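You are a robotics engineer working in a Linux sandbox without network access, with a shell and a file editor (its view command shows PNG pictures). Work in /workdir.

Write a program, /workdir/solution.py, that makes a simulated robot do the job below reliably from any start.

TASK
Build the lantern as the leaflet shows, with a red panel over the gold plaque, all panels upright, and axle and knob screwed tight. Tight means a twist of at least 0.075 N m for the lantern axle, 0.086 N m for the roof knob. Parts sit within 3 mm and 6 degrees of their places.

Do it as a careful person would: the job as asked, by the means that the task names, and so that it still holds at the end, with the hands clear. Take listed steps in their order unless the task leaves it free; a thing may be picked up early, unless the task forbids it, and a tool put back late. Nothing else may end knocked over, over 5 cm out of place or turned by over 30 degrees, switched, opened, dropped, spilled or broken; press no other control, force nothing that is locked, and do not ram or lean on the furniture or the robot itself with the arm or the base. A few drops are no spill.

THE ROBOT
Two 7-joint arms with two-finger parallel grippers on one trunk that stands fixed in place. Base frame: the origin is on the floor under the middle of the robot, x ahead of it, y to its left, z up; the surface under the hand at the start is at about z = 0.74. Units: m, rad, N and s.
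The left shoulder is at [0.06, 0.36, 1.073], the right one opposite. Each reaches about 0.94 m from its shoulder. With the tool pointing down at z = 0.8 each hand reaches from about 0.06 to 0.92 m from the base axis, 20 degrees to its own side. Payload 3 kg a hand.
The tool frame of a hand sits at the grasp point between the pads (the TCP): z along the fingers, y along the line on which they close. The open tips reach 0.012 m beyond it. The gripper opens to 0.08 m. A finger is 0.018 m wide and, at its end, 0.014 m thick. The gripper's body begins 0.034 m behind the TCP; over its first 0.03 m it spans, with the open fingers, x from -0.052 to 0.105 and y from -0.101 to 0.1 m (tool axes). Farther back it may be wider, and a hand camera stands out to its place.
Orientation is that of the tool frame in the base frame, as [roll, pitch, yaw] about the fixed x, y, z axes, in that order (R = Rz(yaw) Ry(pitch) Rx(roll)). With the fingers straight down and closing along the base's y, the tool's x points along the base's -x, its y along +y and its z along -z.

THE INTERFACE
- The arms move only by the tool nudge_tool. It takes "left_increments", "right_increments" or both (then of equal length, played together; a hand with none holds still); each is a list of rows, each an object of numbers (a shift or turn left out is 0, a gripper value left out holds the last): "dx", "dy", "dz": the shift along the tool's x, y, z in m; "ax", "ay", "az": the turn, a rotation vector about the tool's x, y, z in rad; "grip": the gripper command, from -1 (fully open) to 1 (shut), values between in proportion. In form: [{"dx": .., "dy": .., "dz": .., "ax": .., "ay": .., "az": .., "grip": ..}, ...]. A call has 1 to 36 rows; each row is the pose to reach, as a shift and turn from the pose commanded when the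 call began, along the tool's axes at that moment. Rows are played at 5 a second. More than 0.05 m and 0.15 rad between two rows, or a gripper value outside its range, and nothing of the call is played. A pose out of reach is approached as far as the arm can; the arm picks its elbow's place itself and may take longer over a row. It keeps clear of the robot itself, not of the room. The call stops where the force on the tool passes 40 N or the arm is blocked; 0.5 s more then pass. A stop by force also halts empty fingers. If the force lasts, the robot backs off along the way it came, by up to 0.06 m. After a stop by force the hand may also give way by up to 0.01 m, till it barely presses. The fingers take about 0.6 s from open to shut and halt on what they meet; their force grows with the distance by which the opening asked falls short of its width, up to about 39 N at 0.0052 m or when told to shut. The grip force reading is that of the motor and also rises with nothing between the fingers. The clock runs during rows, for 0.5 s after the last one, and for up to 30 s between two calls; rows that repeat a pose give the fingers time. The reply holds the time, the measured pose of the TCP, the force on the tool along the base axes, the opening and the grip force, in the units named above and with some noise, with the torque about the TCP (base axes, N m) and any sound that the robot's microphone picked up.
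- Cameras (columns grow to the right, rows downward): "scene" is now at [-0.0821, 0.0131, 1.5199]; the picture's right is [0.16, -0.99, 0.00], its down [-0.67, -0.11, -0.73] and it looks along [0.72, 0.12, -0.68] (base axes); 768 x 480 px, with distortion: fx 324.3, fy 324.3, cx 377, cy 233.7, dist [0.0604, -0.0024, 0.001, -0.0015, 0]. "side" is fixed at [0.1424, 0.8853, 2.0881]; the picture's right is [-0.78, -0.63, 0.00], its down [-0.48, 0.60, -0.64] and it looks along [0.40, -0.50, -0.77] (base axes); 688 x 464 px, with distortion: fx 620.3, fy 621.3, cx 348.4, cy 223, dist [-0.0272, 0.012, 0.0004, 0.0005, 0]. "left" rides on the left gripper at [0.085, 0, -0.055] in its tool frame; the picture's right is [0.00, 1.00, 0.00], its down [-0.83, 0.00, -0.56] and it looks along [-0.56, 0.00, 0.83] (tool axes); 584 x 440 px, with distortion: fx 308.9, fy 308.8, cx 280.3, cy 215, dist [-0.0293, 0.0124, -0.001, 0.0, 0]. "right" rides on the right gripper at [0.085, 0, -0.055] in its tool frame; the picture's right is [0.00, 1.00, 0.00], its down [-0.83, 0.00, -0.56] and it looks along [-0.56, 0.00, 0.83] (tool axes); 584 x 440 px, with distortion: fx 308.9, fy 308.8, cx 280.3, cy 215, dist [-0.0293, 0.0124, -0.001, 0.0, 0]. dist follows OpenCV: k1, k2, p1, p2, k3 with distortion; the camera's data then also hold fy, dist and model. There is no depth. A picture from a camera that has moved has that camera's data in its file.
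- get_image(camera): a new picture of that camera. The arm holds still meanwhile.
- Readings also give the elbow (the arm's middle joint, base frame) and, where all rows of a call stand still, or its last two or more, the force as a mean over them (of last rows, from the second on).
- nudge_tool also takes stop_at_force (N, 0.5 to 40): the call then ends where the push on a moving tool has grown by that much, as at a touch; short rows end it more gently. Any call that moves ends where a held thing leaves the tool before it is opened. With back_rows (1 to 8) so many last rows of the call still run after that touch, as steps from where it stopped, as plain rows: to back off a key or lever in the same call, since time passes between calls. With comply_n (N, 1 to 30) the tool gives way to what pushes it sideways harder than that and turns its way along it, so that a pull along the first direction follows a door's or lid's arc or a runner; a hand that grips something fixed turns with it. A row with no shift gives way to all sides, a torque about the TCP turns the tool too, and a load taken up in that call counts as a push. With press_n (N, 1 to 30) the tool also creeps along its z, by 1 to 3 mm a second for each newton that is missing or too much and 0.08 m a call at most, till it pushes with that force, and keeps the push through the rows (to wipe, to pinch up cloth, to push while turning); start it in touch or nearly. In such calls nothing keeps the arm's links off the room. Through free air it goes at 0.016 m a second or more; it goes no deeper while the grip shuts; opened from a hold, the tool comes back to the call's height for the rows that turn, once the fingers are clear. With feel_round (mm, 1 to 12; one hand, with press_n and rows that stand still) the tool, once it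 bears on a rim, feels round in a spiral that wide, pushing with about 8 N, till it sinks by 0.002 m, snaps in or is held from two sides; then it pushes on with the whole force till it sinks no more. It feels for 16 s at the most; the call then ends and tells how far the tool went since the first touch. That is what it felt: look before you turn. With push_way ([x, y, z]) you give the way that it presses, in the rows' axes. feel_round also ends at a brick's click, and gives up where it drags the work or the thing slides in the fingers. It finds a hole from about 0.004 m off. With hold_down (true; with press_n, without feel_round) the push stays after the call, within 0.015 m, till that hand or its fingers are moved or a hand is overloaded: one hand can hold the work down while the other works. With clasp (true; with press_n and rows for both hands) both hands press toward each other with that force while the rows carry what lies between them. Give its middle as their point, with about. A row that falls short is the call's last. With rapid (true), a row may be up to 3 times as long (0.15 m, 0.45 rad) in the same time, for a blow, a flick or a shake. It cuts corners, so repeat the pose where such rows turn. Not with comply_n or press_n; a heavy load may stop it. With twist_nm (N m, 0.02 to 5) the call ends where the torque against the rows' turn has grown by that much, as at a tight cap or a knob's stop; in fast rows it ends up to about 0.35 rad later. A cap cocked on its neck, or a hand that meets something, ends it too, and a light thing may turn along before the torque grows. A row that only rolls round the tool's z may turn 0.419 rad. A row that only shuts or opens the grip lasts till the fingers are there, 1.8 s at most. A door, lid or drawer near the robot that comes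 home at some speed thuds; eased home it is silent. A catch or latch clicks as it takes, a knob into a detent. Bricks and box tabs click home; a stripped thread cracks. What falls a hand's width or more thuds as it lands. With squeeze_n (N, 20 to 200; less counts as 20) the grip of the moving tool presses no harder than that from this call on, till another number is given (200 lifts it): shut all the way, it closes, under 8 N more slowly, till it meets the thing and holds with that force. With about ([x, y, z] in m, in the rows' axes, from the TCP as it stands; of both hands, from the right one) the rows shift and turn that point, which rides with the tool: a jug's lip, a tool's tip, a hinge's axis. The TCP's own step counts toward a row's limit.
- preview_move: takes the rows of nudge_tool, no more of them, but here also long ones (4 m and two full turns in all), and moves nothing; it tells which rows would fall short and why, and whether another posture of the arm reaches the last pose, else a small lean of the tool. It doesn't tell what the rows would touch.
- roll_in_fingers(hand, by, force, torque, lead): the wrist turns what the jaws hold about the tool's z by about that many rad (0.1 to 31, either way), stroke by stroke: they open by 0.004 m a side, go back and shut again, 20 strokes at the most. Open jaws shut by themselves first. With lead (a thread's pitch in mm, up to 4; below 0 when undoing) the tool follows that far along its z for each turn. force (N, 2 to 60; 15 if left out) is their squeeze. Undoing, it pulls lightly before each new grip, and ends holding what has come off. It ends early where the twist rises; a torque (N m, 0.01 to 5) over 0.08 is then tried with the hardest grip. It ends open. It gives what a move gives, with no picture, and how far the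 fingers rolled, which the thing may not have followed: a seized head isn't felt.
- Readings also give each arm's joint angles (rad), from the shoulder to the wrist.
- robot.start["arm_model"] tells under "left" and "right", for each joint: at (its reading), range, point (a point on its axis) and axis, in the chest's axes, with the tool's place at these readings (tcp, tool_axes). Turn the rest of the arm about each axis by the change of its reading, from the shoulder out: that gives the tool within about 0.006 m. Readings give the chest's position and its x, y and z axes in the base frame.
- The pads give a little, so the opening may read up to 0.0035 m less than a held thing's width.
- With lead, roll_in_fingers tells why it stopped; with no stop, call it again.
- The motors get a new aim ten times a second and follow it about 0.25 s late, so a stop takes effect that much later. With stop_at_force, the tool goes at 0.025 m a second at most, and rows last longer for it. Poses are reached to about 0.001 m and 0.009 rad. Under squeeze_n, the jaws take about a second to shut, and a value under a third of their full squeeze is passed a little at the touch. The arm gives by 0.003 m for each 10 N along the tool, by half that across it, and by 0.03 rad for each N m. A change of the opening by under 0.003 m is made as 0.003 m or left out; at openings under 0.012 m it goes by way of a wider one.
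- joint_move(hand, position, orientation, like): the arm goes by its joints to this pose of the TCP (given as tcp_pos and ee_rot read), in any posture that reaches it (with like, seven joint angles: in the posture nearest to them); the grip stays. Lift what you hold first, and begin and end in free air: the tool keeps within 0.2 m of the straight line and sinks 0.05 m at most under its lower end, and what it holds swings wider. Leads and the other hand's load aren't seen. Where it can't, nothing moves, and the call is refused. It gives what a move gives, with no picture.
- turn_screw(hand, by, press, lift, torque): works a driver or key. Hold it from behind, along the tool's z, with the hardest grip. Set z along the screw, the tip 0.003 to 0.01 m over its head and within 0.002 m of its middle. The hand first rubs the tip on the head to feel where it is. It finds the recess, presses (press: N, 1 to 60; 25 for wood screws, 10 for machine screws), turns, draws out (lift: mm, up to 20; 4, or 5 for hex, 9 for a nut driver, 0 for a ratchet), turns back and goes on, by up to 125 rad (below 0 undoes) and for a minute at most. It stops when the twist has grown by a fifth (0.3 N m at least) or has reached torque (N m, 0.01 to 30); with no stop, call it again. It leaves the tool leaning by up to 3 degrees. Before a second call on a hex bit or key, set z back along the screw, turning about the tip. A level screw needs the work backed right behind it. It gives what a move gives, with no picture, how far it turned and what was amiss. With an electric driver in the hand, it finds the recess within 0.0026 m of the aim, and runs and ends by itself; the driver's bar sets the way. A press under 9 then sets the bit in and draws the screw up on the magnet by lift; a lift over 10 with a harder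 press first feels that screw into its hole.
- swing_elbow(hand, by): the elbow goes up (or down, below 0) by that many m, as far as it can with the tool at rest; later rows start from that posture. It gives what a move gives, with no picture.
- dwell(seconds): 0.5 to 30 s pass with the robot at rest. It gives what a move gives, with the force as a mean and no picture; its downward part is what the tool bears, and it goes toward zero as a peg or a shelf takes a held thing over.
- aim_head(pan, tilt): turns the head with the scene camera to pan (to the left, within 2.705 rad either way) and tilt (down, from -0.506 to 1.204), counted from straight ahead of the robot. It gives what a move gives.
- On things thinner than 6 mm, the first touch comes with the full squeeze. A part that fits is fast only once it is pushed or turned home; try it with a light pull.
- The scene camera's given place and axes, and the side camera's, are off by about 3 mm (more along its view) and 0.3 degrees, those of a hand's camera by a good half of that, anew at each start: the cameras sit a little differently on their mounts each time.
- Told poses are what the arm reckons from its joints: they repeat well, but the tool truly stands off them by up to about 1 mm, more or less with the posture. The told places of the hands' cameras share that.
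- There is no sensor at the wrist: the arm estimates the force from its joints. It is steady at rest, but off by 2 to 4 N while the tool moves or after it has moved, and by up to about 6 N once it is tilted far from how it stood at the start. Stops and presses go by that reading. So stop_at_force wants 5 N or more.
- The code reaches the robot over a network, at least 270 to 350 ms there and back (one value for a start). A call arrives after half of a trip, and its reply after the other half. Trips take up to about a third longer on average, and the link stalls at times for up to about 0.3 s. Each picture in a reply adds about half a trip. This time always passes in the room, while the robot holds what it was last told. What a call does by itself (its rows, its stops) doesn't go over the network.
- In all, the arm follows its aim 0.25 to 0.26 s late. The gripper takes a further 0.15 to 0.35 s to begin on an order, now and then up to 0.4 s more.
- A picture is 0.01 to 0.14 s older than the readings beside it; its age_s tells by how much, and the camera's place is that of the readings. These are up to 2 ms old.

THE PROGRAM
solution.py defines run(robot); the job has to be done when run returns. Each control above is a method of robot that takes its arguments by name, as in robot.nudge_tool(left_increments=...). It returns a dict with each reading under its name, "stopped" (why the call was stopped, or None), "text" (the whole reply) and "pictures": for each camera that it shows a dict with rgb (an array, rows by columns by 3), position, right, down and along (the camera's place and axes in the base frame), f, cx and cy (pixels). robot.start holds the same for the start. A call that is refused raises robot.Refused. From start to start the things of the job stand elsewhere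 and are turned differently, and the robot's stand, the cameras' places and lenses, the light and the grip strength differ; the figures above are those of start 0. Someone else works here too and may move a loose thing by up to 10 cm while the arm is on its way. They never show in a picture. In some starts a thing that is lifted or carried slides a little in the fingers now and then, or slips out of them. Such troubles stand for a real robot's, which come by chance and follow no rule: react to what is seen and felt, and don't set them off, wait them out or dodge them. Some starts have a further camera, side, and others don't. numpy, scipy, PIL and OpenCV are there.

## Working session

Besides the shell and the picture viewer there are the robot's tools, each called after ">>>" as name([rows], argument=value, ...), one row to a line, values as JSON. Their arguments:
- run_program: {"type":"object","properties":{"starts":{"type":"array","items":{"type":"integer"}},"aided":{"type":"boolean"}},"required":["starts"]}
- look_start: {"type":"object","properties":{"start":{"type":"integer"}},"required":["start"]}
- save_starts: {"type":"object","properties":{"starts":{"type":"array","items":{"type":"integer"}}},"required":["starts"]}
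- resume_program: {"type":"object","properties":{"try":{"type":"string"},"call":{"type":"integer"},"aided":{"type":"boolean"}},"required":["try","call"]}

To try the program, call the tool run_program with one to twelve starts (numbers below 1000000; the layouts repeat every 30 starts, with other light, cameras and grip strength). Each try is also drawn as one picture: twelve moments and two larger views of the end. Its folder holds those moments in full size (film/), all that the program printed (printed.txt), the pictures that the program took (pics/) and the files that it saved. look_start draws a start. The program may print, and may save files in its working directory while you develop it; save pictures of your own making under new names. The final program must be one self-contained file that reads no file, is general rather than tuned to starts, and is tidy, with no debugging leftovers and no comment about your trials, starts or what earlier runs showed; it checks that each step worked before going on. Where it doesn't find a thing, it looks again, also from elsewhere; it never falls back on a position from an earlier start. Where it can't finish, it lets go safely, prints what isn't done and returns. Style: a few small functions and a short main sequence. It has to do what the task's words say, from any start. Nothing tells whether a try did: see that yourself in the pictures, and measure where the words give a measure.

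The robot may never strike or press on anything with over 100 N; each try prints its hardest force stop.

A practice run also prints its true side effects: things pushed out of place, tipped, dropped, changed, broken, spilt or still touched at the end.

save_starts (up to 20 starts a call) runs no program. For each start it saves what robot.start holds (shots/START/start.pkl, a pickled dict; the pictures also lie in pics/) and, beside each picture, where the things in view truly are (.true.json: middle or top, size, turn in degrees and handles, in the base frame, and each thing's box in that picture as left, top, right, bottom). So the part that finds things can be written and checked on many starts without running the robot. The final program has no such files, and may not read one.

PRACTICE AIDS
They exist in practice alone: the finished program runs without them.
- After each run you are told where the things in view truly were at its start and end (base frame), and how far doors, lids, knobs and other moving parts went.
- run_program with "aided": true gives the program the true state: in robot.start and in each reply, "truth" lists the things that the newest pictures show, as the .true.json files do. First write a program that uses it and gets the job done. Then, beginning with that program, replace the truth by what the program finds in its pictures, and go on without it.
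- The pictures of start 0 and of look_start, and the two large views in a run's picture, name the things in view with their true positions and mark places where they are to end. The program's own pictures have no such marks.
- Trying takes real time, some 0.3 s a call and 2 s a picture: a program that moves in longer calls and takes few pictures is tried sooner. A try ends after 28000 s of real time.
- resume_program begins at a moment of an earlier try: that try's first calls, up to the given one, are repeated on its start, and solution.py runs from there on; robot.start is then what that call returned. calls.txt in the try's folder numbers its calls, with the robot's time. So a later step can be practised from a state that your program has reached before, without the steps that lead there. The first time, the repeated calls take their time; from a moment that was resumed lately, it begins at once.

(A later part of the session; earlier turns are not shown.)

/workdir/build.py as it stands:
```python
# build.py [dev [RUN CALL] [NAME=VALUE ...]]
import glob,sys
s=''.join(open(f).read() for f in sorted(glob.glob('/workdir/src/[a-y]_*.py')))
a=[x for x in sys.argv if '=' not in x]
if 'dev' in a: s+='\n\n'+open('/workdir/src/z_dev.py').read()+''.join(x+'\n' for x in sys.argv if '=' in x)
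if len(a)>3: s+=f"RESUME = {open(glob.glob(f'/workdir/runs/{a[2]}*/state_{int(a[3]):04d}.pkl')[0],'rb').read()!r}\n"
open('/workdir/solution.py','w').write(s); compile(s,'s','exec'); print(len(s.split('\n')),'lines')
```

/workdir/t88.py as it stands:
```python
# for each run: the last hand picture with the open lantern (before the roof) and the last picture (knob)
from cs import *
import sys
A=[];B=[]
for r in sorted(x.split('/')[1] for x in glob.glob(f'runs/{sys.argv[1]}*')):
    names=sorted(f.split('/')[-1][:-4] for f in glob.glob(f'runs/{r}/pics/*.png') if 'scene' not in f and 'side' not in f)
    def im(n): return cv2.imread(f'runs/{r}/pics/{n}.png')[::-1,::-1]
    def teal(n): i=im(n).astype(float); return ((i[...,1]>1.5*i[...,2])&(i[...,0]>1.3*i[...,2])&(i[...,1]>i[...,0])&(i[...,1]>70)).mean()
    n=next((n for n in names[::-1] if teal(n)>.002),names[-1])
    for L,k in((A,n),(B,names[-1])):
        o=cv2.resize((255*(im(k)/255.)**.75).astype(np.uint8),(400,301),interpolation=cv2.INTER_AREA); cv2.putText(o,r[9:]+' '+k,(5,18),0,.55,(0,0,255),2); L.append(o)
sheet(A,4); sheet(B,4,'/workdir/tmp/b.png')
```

```bash
cd /workdir; grep -v "  fit \| pic " runs/040_start258/log.txt | cut -c1-210 | head -150
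```

```text
[2 0s] > recover
[3 712s] nudge l 1  [0.4201, 0.4997, 1.1193] F [0.5, 0.3, -0.2] o 0.0693 0.1 q [-0.1 -0.5 -0.2  2.5 -0.1  1.2 -0.3] 
[4 713s] nudge l 2  [0.4203, 0.4998, 1.17] F [1.5, 0.1, -1.0] o 0.0693 0.1 q [-0.1 -0.6 -0.2  2.4 -0.1  1.3 -0.3] 
[5 715s] nudge l 5  [0.4196, 0.5, 1.1195] F [-0.9, 1.2, -0.3] o 0.0693 0.0 q [-0.1 -0.5 -0.2  2.5 -0.1  1.2 -0.3] 
[6 716s] nudge r 1  [0.4189, -0.4985, 1.1195] F [-0.6, 1.3, 0.9] o 0.03 0.0 q [-0.4 -0.5 -0.   2.5 -0.   1.2 -0.4] 
[7 717s] nudge r 2  [0.4189, -0.499, 1.1707] F [0.3, 1.0, -0.6] o 0.03 0.1 q [-0.4 -0.6 -0.   2.4 -0.   1.3 -0.4] 
[8 719s] nudge r 5  [0.4197, -0.4999, 1.1191] F [2.3, -0.5, 0.4] o 0.03 0.0 q [-0.4 -0.5 -0.   2.5 -0.   1.2 -0.4] 
[8 719s] > survey
[9 723s] nudge l 11  [0.6593, 0.2792, 1.1188] F [1.0, 2.1, 0.0] o 0.08 0.0 q [0.1 0.4 0.  1.3 0.  1.7 0.1] 
[10 726s] nudge r 11  [0.6609, -0.1997, 1.1177] F [2.5, 0.9, -1.9] o 0.08 0.1 q [-0.   0.5  0.3  1.2 -0.1  1.8  0.3] 
[13 730s] nudge l 8  [0.5996, 0.5002, 1.1202] F [1.1, 1.5, -0.5] o 0.08 0.1 q [-0.1  0.2 -0.1  1.6 -0.1  1.7 -0.2] 
[14 732s] nudge r 8  [0.6405, -0.05, 1.1195] F [0.7, -0.9, 1.5] o 0.08 0.1 q [ 0.2  0.6  0.4  1.  -0.   1.8  0.6] 
[17 737s] nudge r 14  [0.6029, -0.5002, 1.1193] F [-1.6, 2.1, 1.2] o 0.08 0.1 q [-0.4  0.2  0.2  1.6 -0.1  1.7 -0.2] 
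[18 741s] nudge l 14  [0.6404, 0.0501, 1.1204] F [0.5, 0.5, 0.0] o 0.08 0.0 q [0.3 0.6 0.2 1.  0.1 1.8 0.5] 
[21 741s]   search [] [ 0.628 -0.002  0.74 ] yaw -2.27 score 0.89
[21 741s]   search ['roof'] [0.884 0.378 0.74 ] yaw 0.26 score 0.89
[21 741s]   search ['block'] [0.668 0.386 0.74 ] yaw 3.14 score 0.94
[21 741s]   search [] [ 0.784 -0.222  0.74 ] yaw -1.48 score 0.68
[21 741s]   search ['leaflet'] [ 0.972 -0.274  0.74 ] yaw 0.09 score 0.88
[21 741s]   search ['knob'] [0.536 0.222 0.74 ] yaw 0.00 score 0.77
[21 741s]   knob [0.5245 0.21   0.7525] [0.66 0.76 0.  ] share 0.95
[21 741s] > locate red panel 1
[21 741s] > hunt red panel 1
[21 741s]   hunt [ 0.7187 -0.1079  0.791 ] [-0.15  0.97  0.2 ] 
[22 763s] nudge l 14  [0.4209, 0.5004, 1.1194] F [-0.3, 0.4, -0.2] o 0.08 0.0 q [-0.1 -0.5 -0.2  2.5 -0.1  1.2 -0.2] 
[23 767s] nudge r 14  [0.7073, -0.1109, 0.9231] F [0.0, 1.0, -1.3] o 0.08 0.0 q [ 0.1  0.8  0.4  1.3 -0.2  1.3  0.2] 
[25 772s] nudge r 17  [0.7225, -0.1201, 0.9215] F [1.2, -0.2, 0.7] o 0.08 0.1 q [ 0.   0.7  0.5  1.5 -0.6  1.1 -1.1] 
[27 777s] nudge r 17  [0.7328, -0.1039, 0.9223] F [0.9, -0.5, 0.8] o 0.08 0.1 q [-0.3  0.8  0.8  1.6 -0.7  0.8 -2.6] 
[28 777s] > hunt red panel 1
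[28 777s]   hunt [ 0.7153 -0.1091  0.7939] [ 0.12 -0.99 -0.12] 
[28 777s] > fit_any_way red panel 1
[28 777s]   fit_any_way [ 0.7161 -0.109   0.7948] [-0.11  0.98  0.14] 0.69
[28 777s]   located [ 0.7161 -0.109   0.7948] [ 0.99 -0.01  0.14] axis [-0.11  0.98  0.14]
[28 777s]   plan red panel 2 right [0.    0.    0.113] 0.005 twists 1.47 -0.66 stretch 0.653 0.540 cost 0.7 2.4 lean 0.00 [ 0.614  -0.0712  0.8095] 0.0s
[28 777s] > take red panel 2 right
[29 785s] nudge r 20  [0.7762, -0.1693, 0.9156] F [1.3, -0.1, 0.5] o 0.0177 0.0 q [-0.1  0.8  0.5  1.3 -0.4  1.1 -1.3] 
[31 789s] nudge r 2 {'stop_at_force': 10} [0.7819, -0.168, 0.8627] F [-0.1, 0.0, 1.7] o 0.0177 0.2 q [-0.1  1.   0.5  1.2 -0.4  1.1 -1.3] 
[33 791s] nudge r 1 {'squeeze_n': 200} [0.7818, -0.1681, 0.8627] F [0.0, 0.2, 1.5] o 0.005 28.0 q [-0.1  1.   0.5  1.2 -0.4  1.1 -1.3] 
[34 798s] nudge r 28  [0.6153, -0.0713, 1.0234] F [-0.5, 0.5, 2.5] o 0.005 27.8 q [ 0.1  0.3  0.4  1.8 -0.1  1.   0.7] 
[36 801s] nudge r 1  [0.6153, -0.0707, 1.0061] F [0.5, -0.7, 0.9] o 0.005 28.4 q [ 0.1  0.3  0.4  1.8 -0.2  1.   0.8] 
[37 802s] nudge r 2  [0.6145, -0.0697, 1.0066] F [0.6, -1.3, 1.1] o 0.005 27.9 q [ 0.1  0.3  0.4  1.8 -0.2  1.   0.8] 
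[38 808s] nudge r 25 {'stop_at_force': 8} [0.6144, -0.07, 0.9222] F [-0.3, -0.2, 3.0] o 0.005 28.0 q [ 0.1  0.4  0.4  1.9 -0.2  0.8  0.8] 
[39 809s] nudge r 1  [0.6145, -0.0699, 0.922] F [0.0, -0.2, 3.3] o 0.016 0.1 q [ 0.1  0.4  0.4  1.9 -0.2  0.8  0.8] 
[40 811s] nudge r 2  [0.6145, -0.0695, 0.9927] F [0.8, 1.2, 1.1] o 0.016 0.0 q [ 0.1  0.3  0.4  1.9 -0.2  1.   0.8] 
[41 812s] nudge r 5  [0.6132, -0.0708, 0.9746] F [2.4, 0.6, 1.6] o 0.05 0.0 q [ 0.1  0.4  0.4  1.9 -0.2  0.9  0.8] 
[43 817s] nudge r 14  [0.6152, -0.0709, 0.9745] F [0.0, 0.3, 1.5] o 0.05 0.0 q [-0.1  0.4  0.6  1.9 -0.3  1.  -0.7] 
[44 817s] PRINT done: first red panel
[44 817s]   plan red panel 3 right [0.    0.    0.113] 0.005 twists 1.47 1.37 stretch 0.704 0.660 cost 1.8 2.6 lean 0.00 [0.6972 0.0268 0.8095] 0.0s
[44 817s] > take red panel 3 right
[45 820s] nudge r 9  [0.8278, -0.1623, 0.9165] F [0.2, -1.8, 1.8] o 0.018 0.1 q [ 0.   1.1  0.5  0.8 -0.5  1.3 -1.3] 
[47 825s] nudge r 2 {'stop_at_force': 10} [0.8332, -0.1608, 0.8624] F [1.1, 2.1, 1.5] o 0.018 0.0 q [ 0.2  1.3  0.   0.6 -0.   1.4 -1.5] 
[49 828s] nudge r 1 {'squeeze_n': 200} [0.8333, -0.1599, 0.8623] F [1.5, 1.3, 1.2] o 0.005 28.0 q [ 0.2  1.3  0.   0.5 -0.   1.4 -1.5] 
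[50 834s] nudge r 27  [0.6983, 0.0271, 1.0227] F [1.6, 0.7, -1.8] o 0.005 27.7 q [ 0.5  0.7  0.1  1.2 -0.   1.3 -1.3] 
[52 837s] nudge r 1  [0.6969, 0.0283, 1.0072] F [2.3, 0.5, -0.3] o 0.005 28.1 q [ 0.5  0.7  0.1  1.2 -0.   1.2 -1.3] 
[53 838s] nudge r 2  [0.6955, 0.0286, 1.0067] F [1.4, 0.5, -0.3] o 0.005 27.8 q [ 0.5  0.7  0.1  1.2 -0.   1.2 -1.3] 
[54 840s] nudge r 2  [0.6945, 0.0284, 1.0059] F [0.7, 1.1, 1.5] o 0.005 28.1 q [ 0.5  0.7  0.1  1.2 -0.   1.2 -1.3] 
[55 846s] nudge r 25 {'stop_at_force': 8} [0.6953, 0.0286, 0.9212] F [1.8, -1.3, -0.3] o 0.005 28.2 q [ 0.5  0.8  0.1  1.3 -0.1  1.1 -1.3] 
[56 847s] nudge r 1  [0.6951, 0.0289, 0.9216] F [2.2, -0.9, -1.0] o 0.016 0.0 q [ 0.5  0.8  0.1  1.3 -0.1  1.1 -1.3] 
[57 848s] nudge r 2  [0.6943, 0.0287, 0.9915] F [1.0, 1.0, -1.6] o 0.016 0.1 q [ 0.5  0.7  0.1  1.2 -0.1  1.2 -1.3] 
[58 850s] nudge r 5  [0.6959, 0.0279, 0.9752] F [0.2, 0.4, 0.8] o 0.05 0.0 q [ 0.5  0.7  0.1  1.2 -0.1  1.2 -1.3] 
[60 854s] nudge r 14  [0.6968, 0.0277, 0.9756] F [1.0, 2.4, 0.5] o 0.05 0.1 q [ 0.7  0.7 -0.2  1.2  0.1  1.2  0.1] 
[61 854s] PRINT done: second red panel
[61 854s]   plan red panel 1 right [ 0.032 -0.     0.04 ] 0.005 twists 1.35 1.35 stretch 0.606 0.606 cost 2.0 2.0 lean 0.14 [ 0.7229 -0.1695  0.7859] 0.0s
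[61 854s] > take red panel 1 right
[62 859s] nudge r 16  [0.7199, -0.1348, 0.8865] F [0.0, 0.1, 3.3] o 0.018 0.0 q [ 0.3  0.7  0.   1.6  0.2  0.9 -1.5] 
[64 864s] nudge r 3 {'stop_at_force': 10} [0.7212, -0.1343, 0.8238] F [0.1, 1.3, 2.7] o 0.018 0.0 q [ 0.3  0.8  0.   1.6  0.2  0.8 -1.5] 
[66 865s] nudge r 1  [0.7201, -0.1344, 0.8241] F [1.6, 1.2, 2.3] o 0.018 0.0 q [ 0.3  0.8  0.   1.6  0.2  0.8 -1.5] 
[67 867s] nudge r 1 {'squeeze_n': 200} [0.7202, -0.1342, 0.8242] F [0.9, 0.9, 2.1] o 0.0045 28.0 q [ 0.3  0.8  0.   1.6  0.2  0.8 -1.5] 
[67 867s] > hand_over right
[68 873s] nudge r 27  [0.5998, -0.0797, 0.9791] F [-0.5, 2.4, 0.9] o 0.0045 28.1 q [-0.2  0.5  0.4  2.1  1.6  1.3 -2.6] 
[69 878s] nudge l 17  [0.5988, -0.0475, 1.1136] F [0.5, -0.2, -0.6] o 0.0173 0.2 q [ 0.5  0.4  0.2  1.4 -0.1  1.3 -0.9] 
[70 878s] > fit_any_way red panel 1
[70 878s]   fit_any_way [ 0.5991 -0.0463  0.9995] [0. 0. 1.] 0.73
[70 878s] > take red panel 1 left
[71 881s] nudge l 5  [0.5991, -0.0456, 1.1067] F [1.3, -0.5, -0.3] o 0.0173 0.1 q [ 0.5  0.4  0.2  1.5 -0.1  1.3 -0.9] 
[73 885s] nudge l 2 {'stop_at_force': 10} [0.5981, -0.0461, 1.051] F [0.2, 0.1, -0.2] o 0.0173 0.0 q [ 0.5  0.4  0.2  1.6 -0.1  1.2 -0.9] 
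[75 887s] nudge l 1 {'squeeze_n': 200} [0.5986, -0.046, 1.0516] F [1.0, 0.0, -1.2] o 0.005 28.3 q [ 0.5  0.4  0.2  1.6 -0.1  1.2 -0.9] 
[76 888s] nudge r 1  [0.5994, -0.0798, 0.9791] F [-0.4, 3.3, 1.4] o 0.0175 0.0 q [-0.2  0.5  0.4  2.1  1.6  1.3 -2.6] 
[77 890s] nudge r 2  [0.5998, -0.16, 0.9797] F [-0.1, 3.0, -0.3] o 0.0175 0.1 q [-0.3  0.5  0.3  2.1  1.5  1.5 -2.5] 
[78 893s] nudge l 13  [0.5979, 0.034, 1.0511] F [1.3, 0.0, -0.4] o 0.005 28.2 q [ 0.4  0.3  0.2  1.8 -0.   1.1 -1. ] 
[79 898s] nudge r 23  [0.4189, -0.5, 1.1192] F [1.0, 1.1, 0.0] o 0.0175 0.0 q [-0.8 -0.6  0.4  2.5  0.2  1.2 -0.6] 
[80 902s] nudge l 15  [0.5698, 0.0504, 1.0226] F [0.8, 0.7, 0.0] o 0.005 28.1 q [ 0.3  0.2  0.3  2.  -0.1  1.  -1.7] 
[82 905s] nudge l 1  [0.5692, 0.0488, 1.0064] F [-0.5, 0.8, -1.6] o 0.005 27.8 q [ 0.3  0.2  0.3  2.  -0.1  1.  -1.7] 
[83 907s] nudge l 2  [0.5703, 0.0477, 1.0051] F [1.9, -0.6, 0.5] o 0.005 27.9 q [ 0.3  0.2  0.3  2.  -0.1  1.  -1.7] 
[84 912s] nudge l 24 {'stop_at_force': 8} [0.57, 0.0478, 0.9209] F [1.2, 1.5, -0.3] o 0.005 28.3 q [ 0.4  0.3  0.2  2.  -0.1  0.8 -1.7] 
[85 914s] nudge l 1  [0.5702, 0.0476, 0.9214] F [1.3, 1.0, -0.9] o 0.016 0.0 q [ 0.4  0.3  0.2  2.  -0.1  0.8 -1.7] 
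[86 915s] nudge l 2  [0.5695, 0.0476, 0.9914] F [0.7, 0.4, -1.6] o 0.016 0.1 q [ 0.3  0.2  0.2  2.  -0.1  0.9 -1.7] 
[87 917s] nudge l 5  [0.57, 0.0492, 0.9745] F [-0.5, 0.6, 0.3] o 0.05 0.0 q [ 0.3  0.3  0.2  2.  -0.1  0.9 -1.7] 
[89 921s] nudge l 14  [0.5699, 0.0495, 0.9749] F [0.2, 0.4, -0.8] o 0.05 0.3 q [ 0.5  0.3  0.1  2.  -0.   0.9 -0.1] 
[90 921s] PRINT done: third red panel
[90 921s] > lay_down left
[91 926s] nudge l 17  [0.4215, 0.5006, 1.122] F [0.2, 1.1, -1.3] o 0.05 0.0 q [ 0.  -0.6 -0.3  2.5 -0.2  1.2 -0.2] 
[91 926s] > lay_down right
[92 928s] nudge r 5  [0.4202, -0.4996, 1.1202] F [-1.4, -0.8, -0.8] o 0.0175 0.0 q [-0.8 -0.6  0.4  2.5  0.2  1.2 -0.6] 
```

View /workdir/runs/040_start258/film.png

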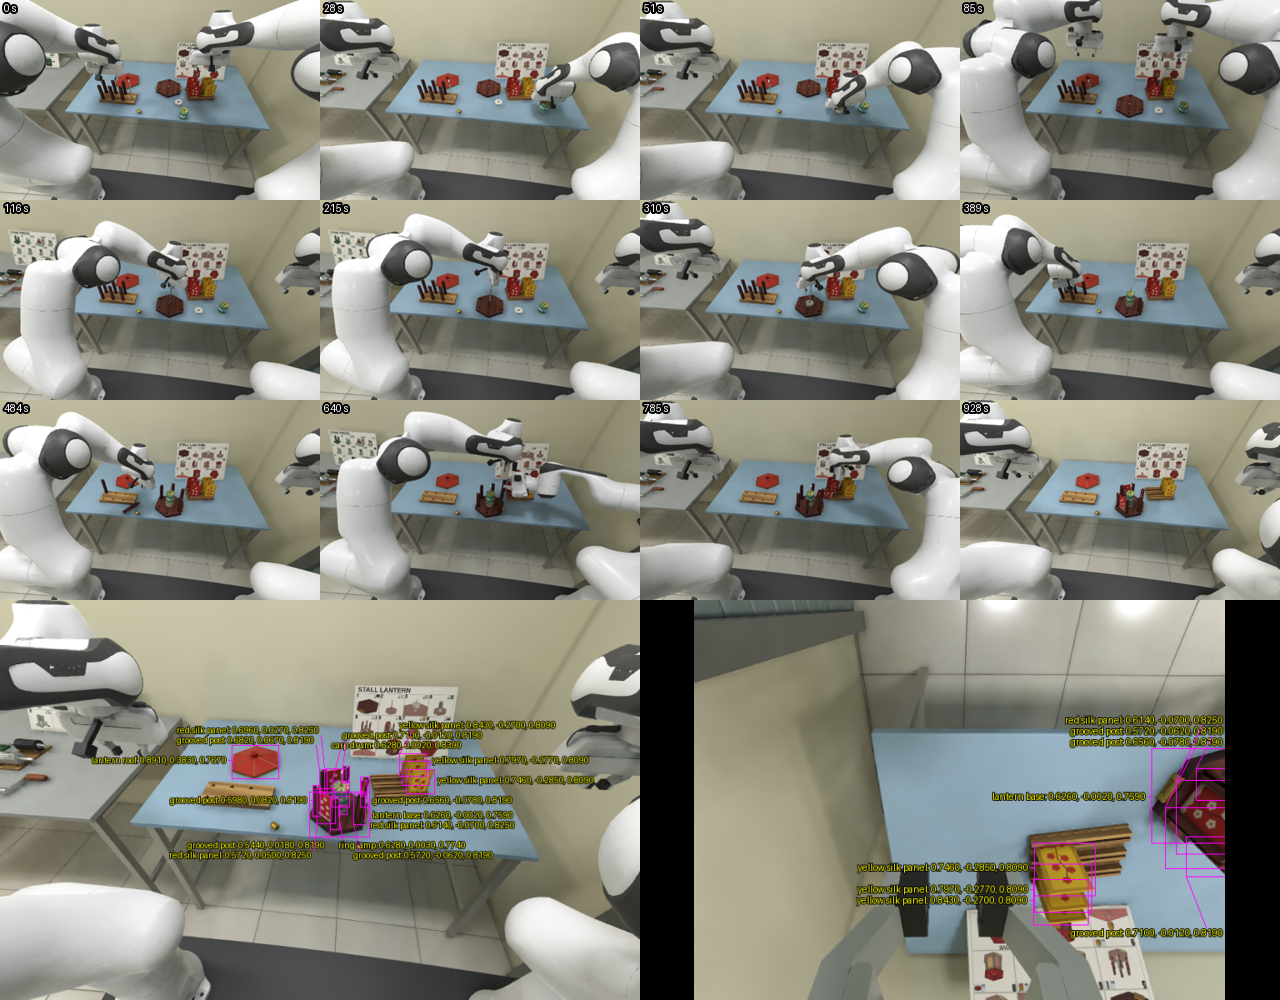

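```bash
cd /workdir && python build.py && cp solution.py solution_v14.py && rm -rf src_v14 && cp -r src src_v14 && diff solution_v13.py solution_v14.py; python -m pyflakes solution.py 2>/dev/null | head; grep -n "open(\|pickle\|truth" solution.py | grep -v "hand.open\|giver.open\|def open"; stat -c '%y %n' solution_v13.py t85.py t88.py runs/03[6-9]*/printed.txt runs/040*/printed.txt | sort | cut -c12-19,36-
```

```text
1708 lines
1563,1565c1563,1573
< def set_panel(scene, panel, side):
<     angle = SIXTHS[side] + PI / 6
<     middle = at(SOCKET * 0.866 * heading(angle), 0.023)
---
> def set_panel(scene, panel, sides):
>     """Slides a panel into the first of these sides that is empty; one in which a fallen panel lies comes last."""
>     def middle_of(angle):
>         return at(SOCKET * 0.866 * heading(angle), 0.023)
> 
>     def filled(angle):
>         there = [other for other in scene.parts("panel") if other is not panel
>                  and norm((other.pose @ other.points - scene.base.pose @ middle_of(angle))[:, :2]).min() < 0.025]
>         return any(other.seat for other in there), len(there)
>     angle = min((SIXTHS[side] + PI / 6 for side in sides), key=filled)
>     middle = middle_of(angle)
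1640a1649,1654
> def in_reach(scene, part, *gone):
>     """Whether a hand gets at a part, once these other things are gone."""
>     room = Room(scene.others(part, *gone))
>     return any(room.cost(hand, part.pose @ grip, grip.opening) < np.inf for hand in scene.hands for grip in grips_on(part))
> 
> 
1642c1656,1661
<     """One in the fingers, else one that lies in the lantern's way, else the nearest in its rack, which makes room for the rest."""
---
>     """One in the fingers, else one that lies in the lantern's way, else the nearest in its rack, which makes room for the rest.
> 
>     A fallen one that is hemmed in by its fellows in the rack waits till they are gone.
>     """
>     racked = [part for part in scene.parts(kind) if part.slot]
> 
1643a1663
>         hemmed_in = part.fallen and not in_reach(scene, part) and in_reach(scene, part, *racked)
1645c1665
<         return not scene.holder(part), astray, part.pose.p[0]
---
>         return not scene.holder(part), hemmed_in, astray, part.pose.p[0]
1670,1671c1690,1691
<          *[(f"red panel on side {k + 1}", "red", partial(set_panel, side=k)) for k in (0, 2, 4)],
<          *[(f"yellow panel on side {k + 1}", "yellow", partial(set_panel, side=k)) for k in (1, 3, 5)],
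---
>          *[(f"{which} {colour} panel", colour, partial(set_panel, sides=sides))
>            for colour, sides in (("red", (0, 2, 4)), ("yellow", (1, 3, 5))) for which in ("first", "second", "third")],
02:21:37 runs/036_start233/printed.txt
02:22:18 runs/036_start234/printed.txt
02:25:42 runs/036_start236/printed.txt
03:07:23 runs/036_start230/printed.txt
04:30:40 runs/037_start244/printed.txt
04:31:07 runs/037_start240/printed.txt
04:31:19 runs/037_start242/printed.txt
04:31:59 runs/037_start243/printed.txt
04:34:51 runs/037_start245/printed.txt
04:35:58 runs/037_start247/printed.txt
04:37:09 runs/037_start241/printed.txt
04:38:21 runs/037_start246/printed.txt
04:38:45 runs/037_start239/printed.txt
04:44:45 runs/037_start238/printed.txt
04:45:55 runs/037_start249/printed.txt
04:48:56 runs/037_start248/printed.txt
04:51:17 solution_v13.py
04:51:17 t85.py
04:52:52 t88.py
05:18:06 runs/038_start233/printed.txt
06:30:11 runs/039_start258/printed.txt
06:37:49 runs/039_start251/printed.txt
06:39:37 runs/039_start256/printed.txt
06:41:14 runs/039_start252/printed.txt
06:41:19 runs/039_start254/printed.txt
06:41:53 runs/039_start253/printed.txt
06:42:46 runs/039_start259/printed.txt
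06:45:58 runs/039_start261/printed.txt
06:47:39 runs/039_start260/printed.txt
06:49:51 runs/039_start257/printed.txt
06:51:07 runs/039_start250/printed.txt
06:58:24 runs/039_start255/printed.txt
07:51:44 runs/040_start258/printed.txt
```

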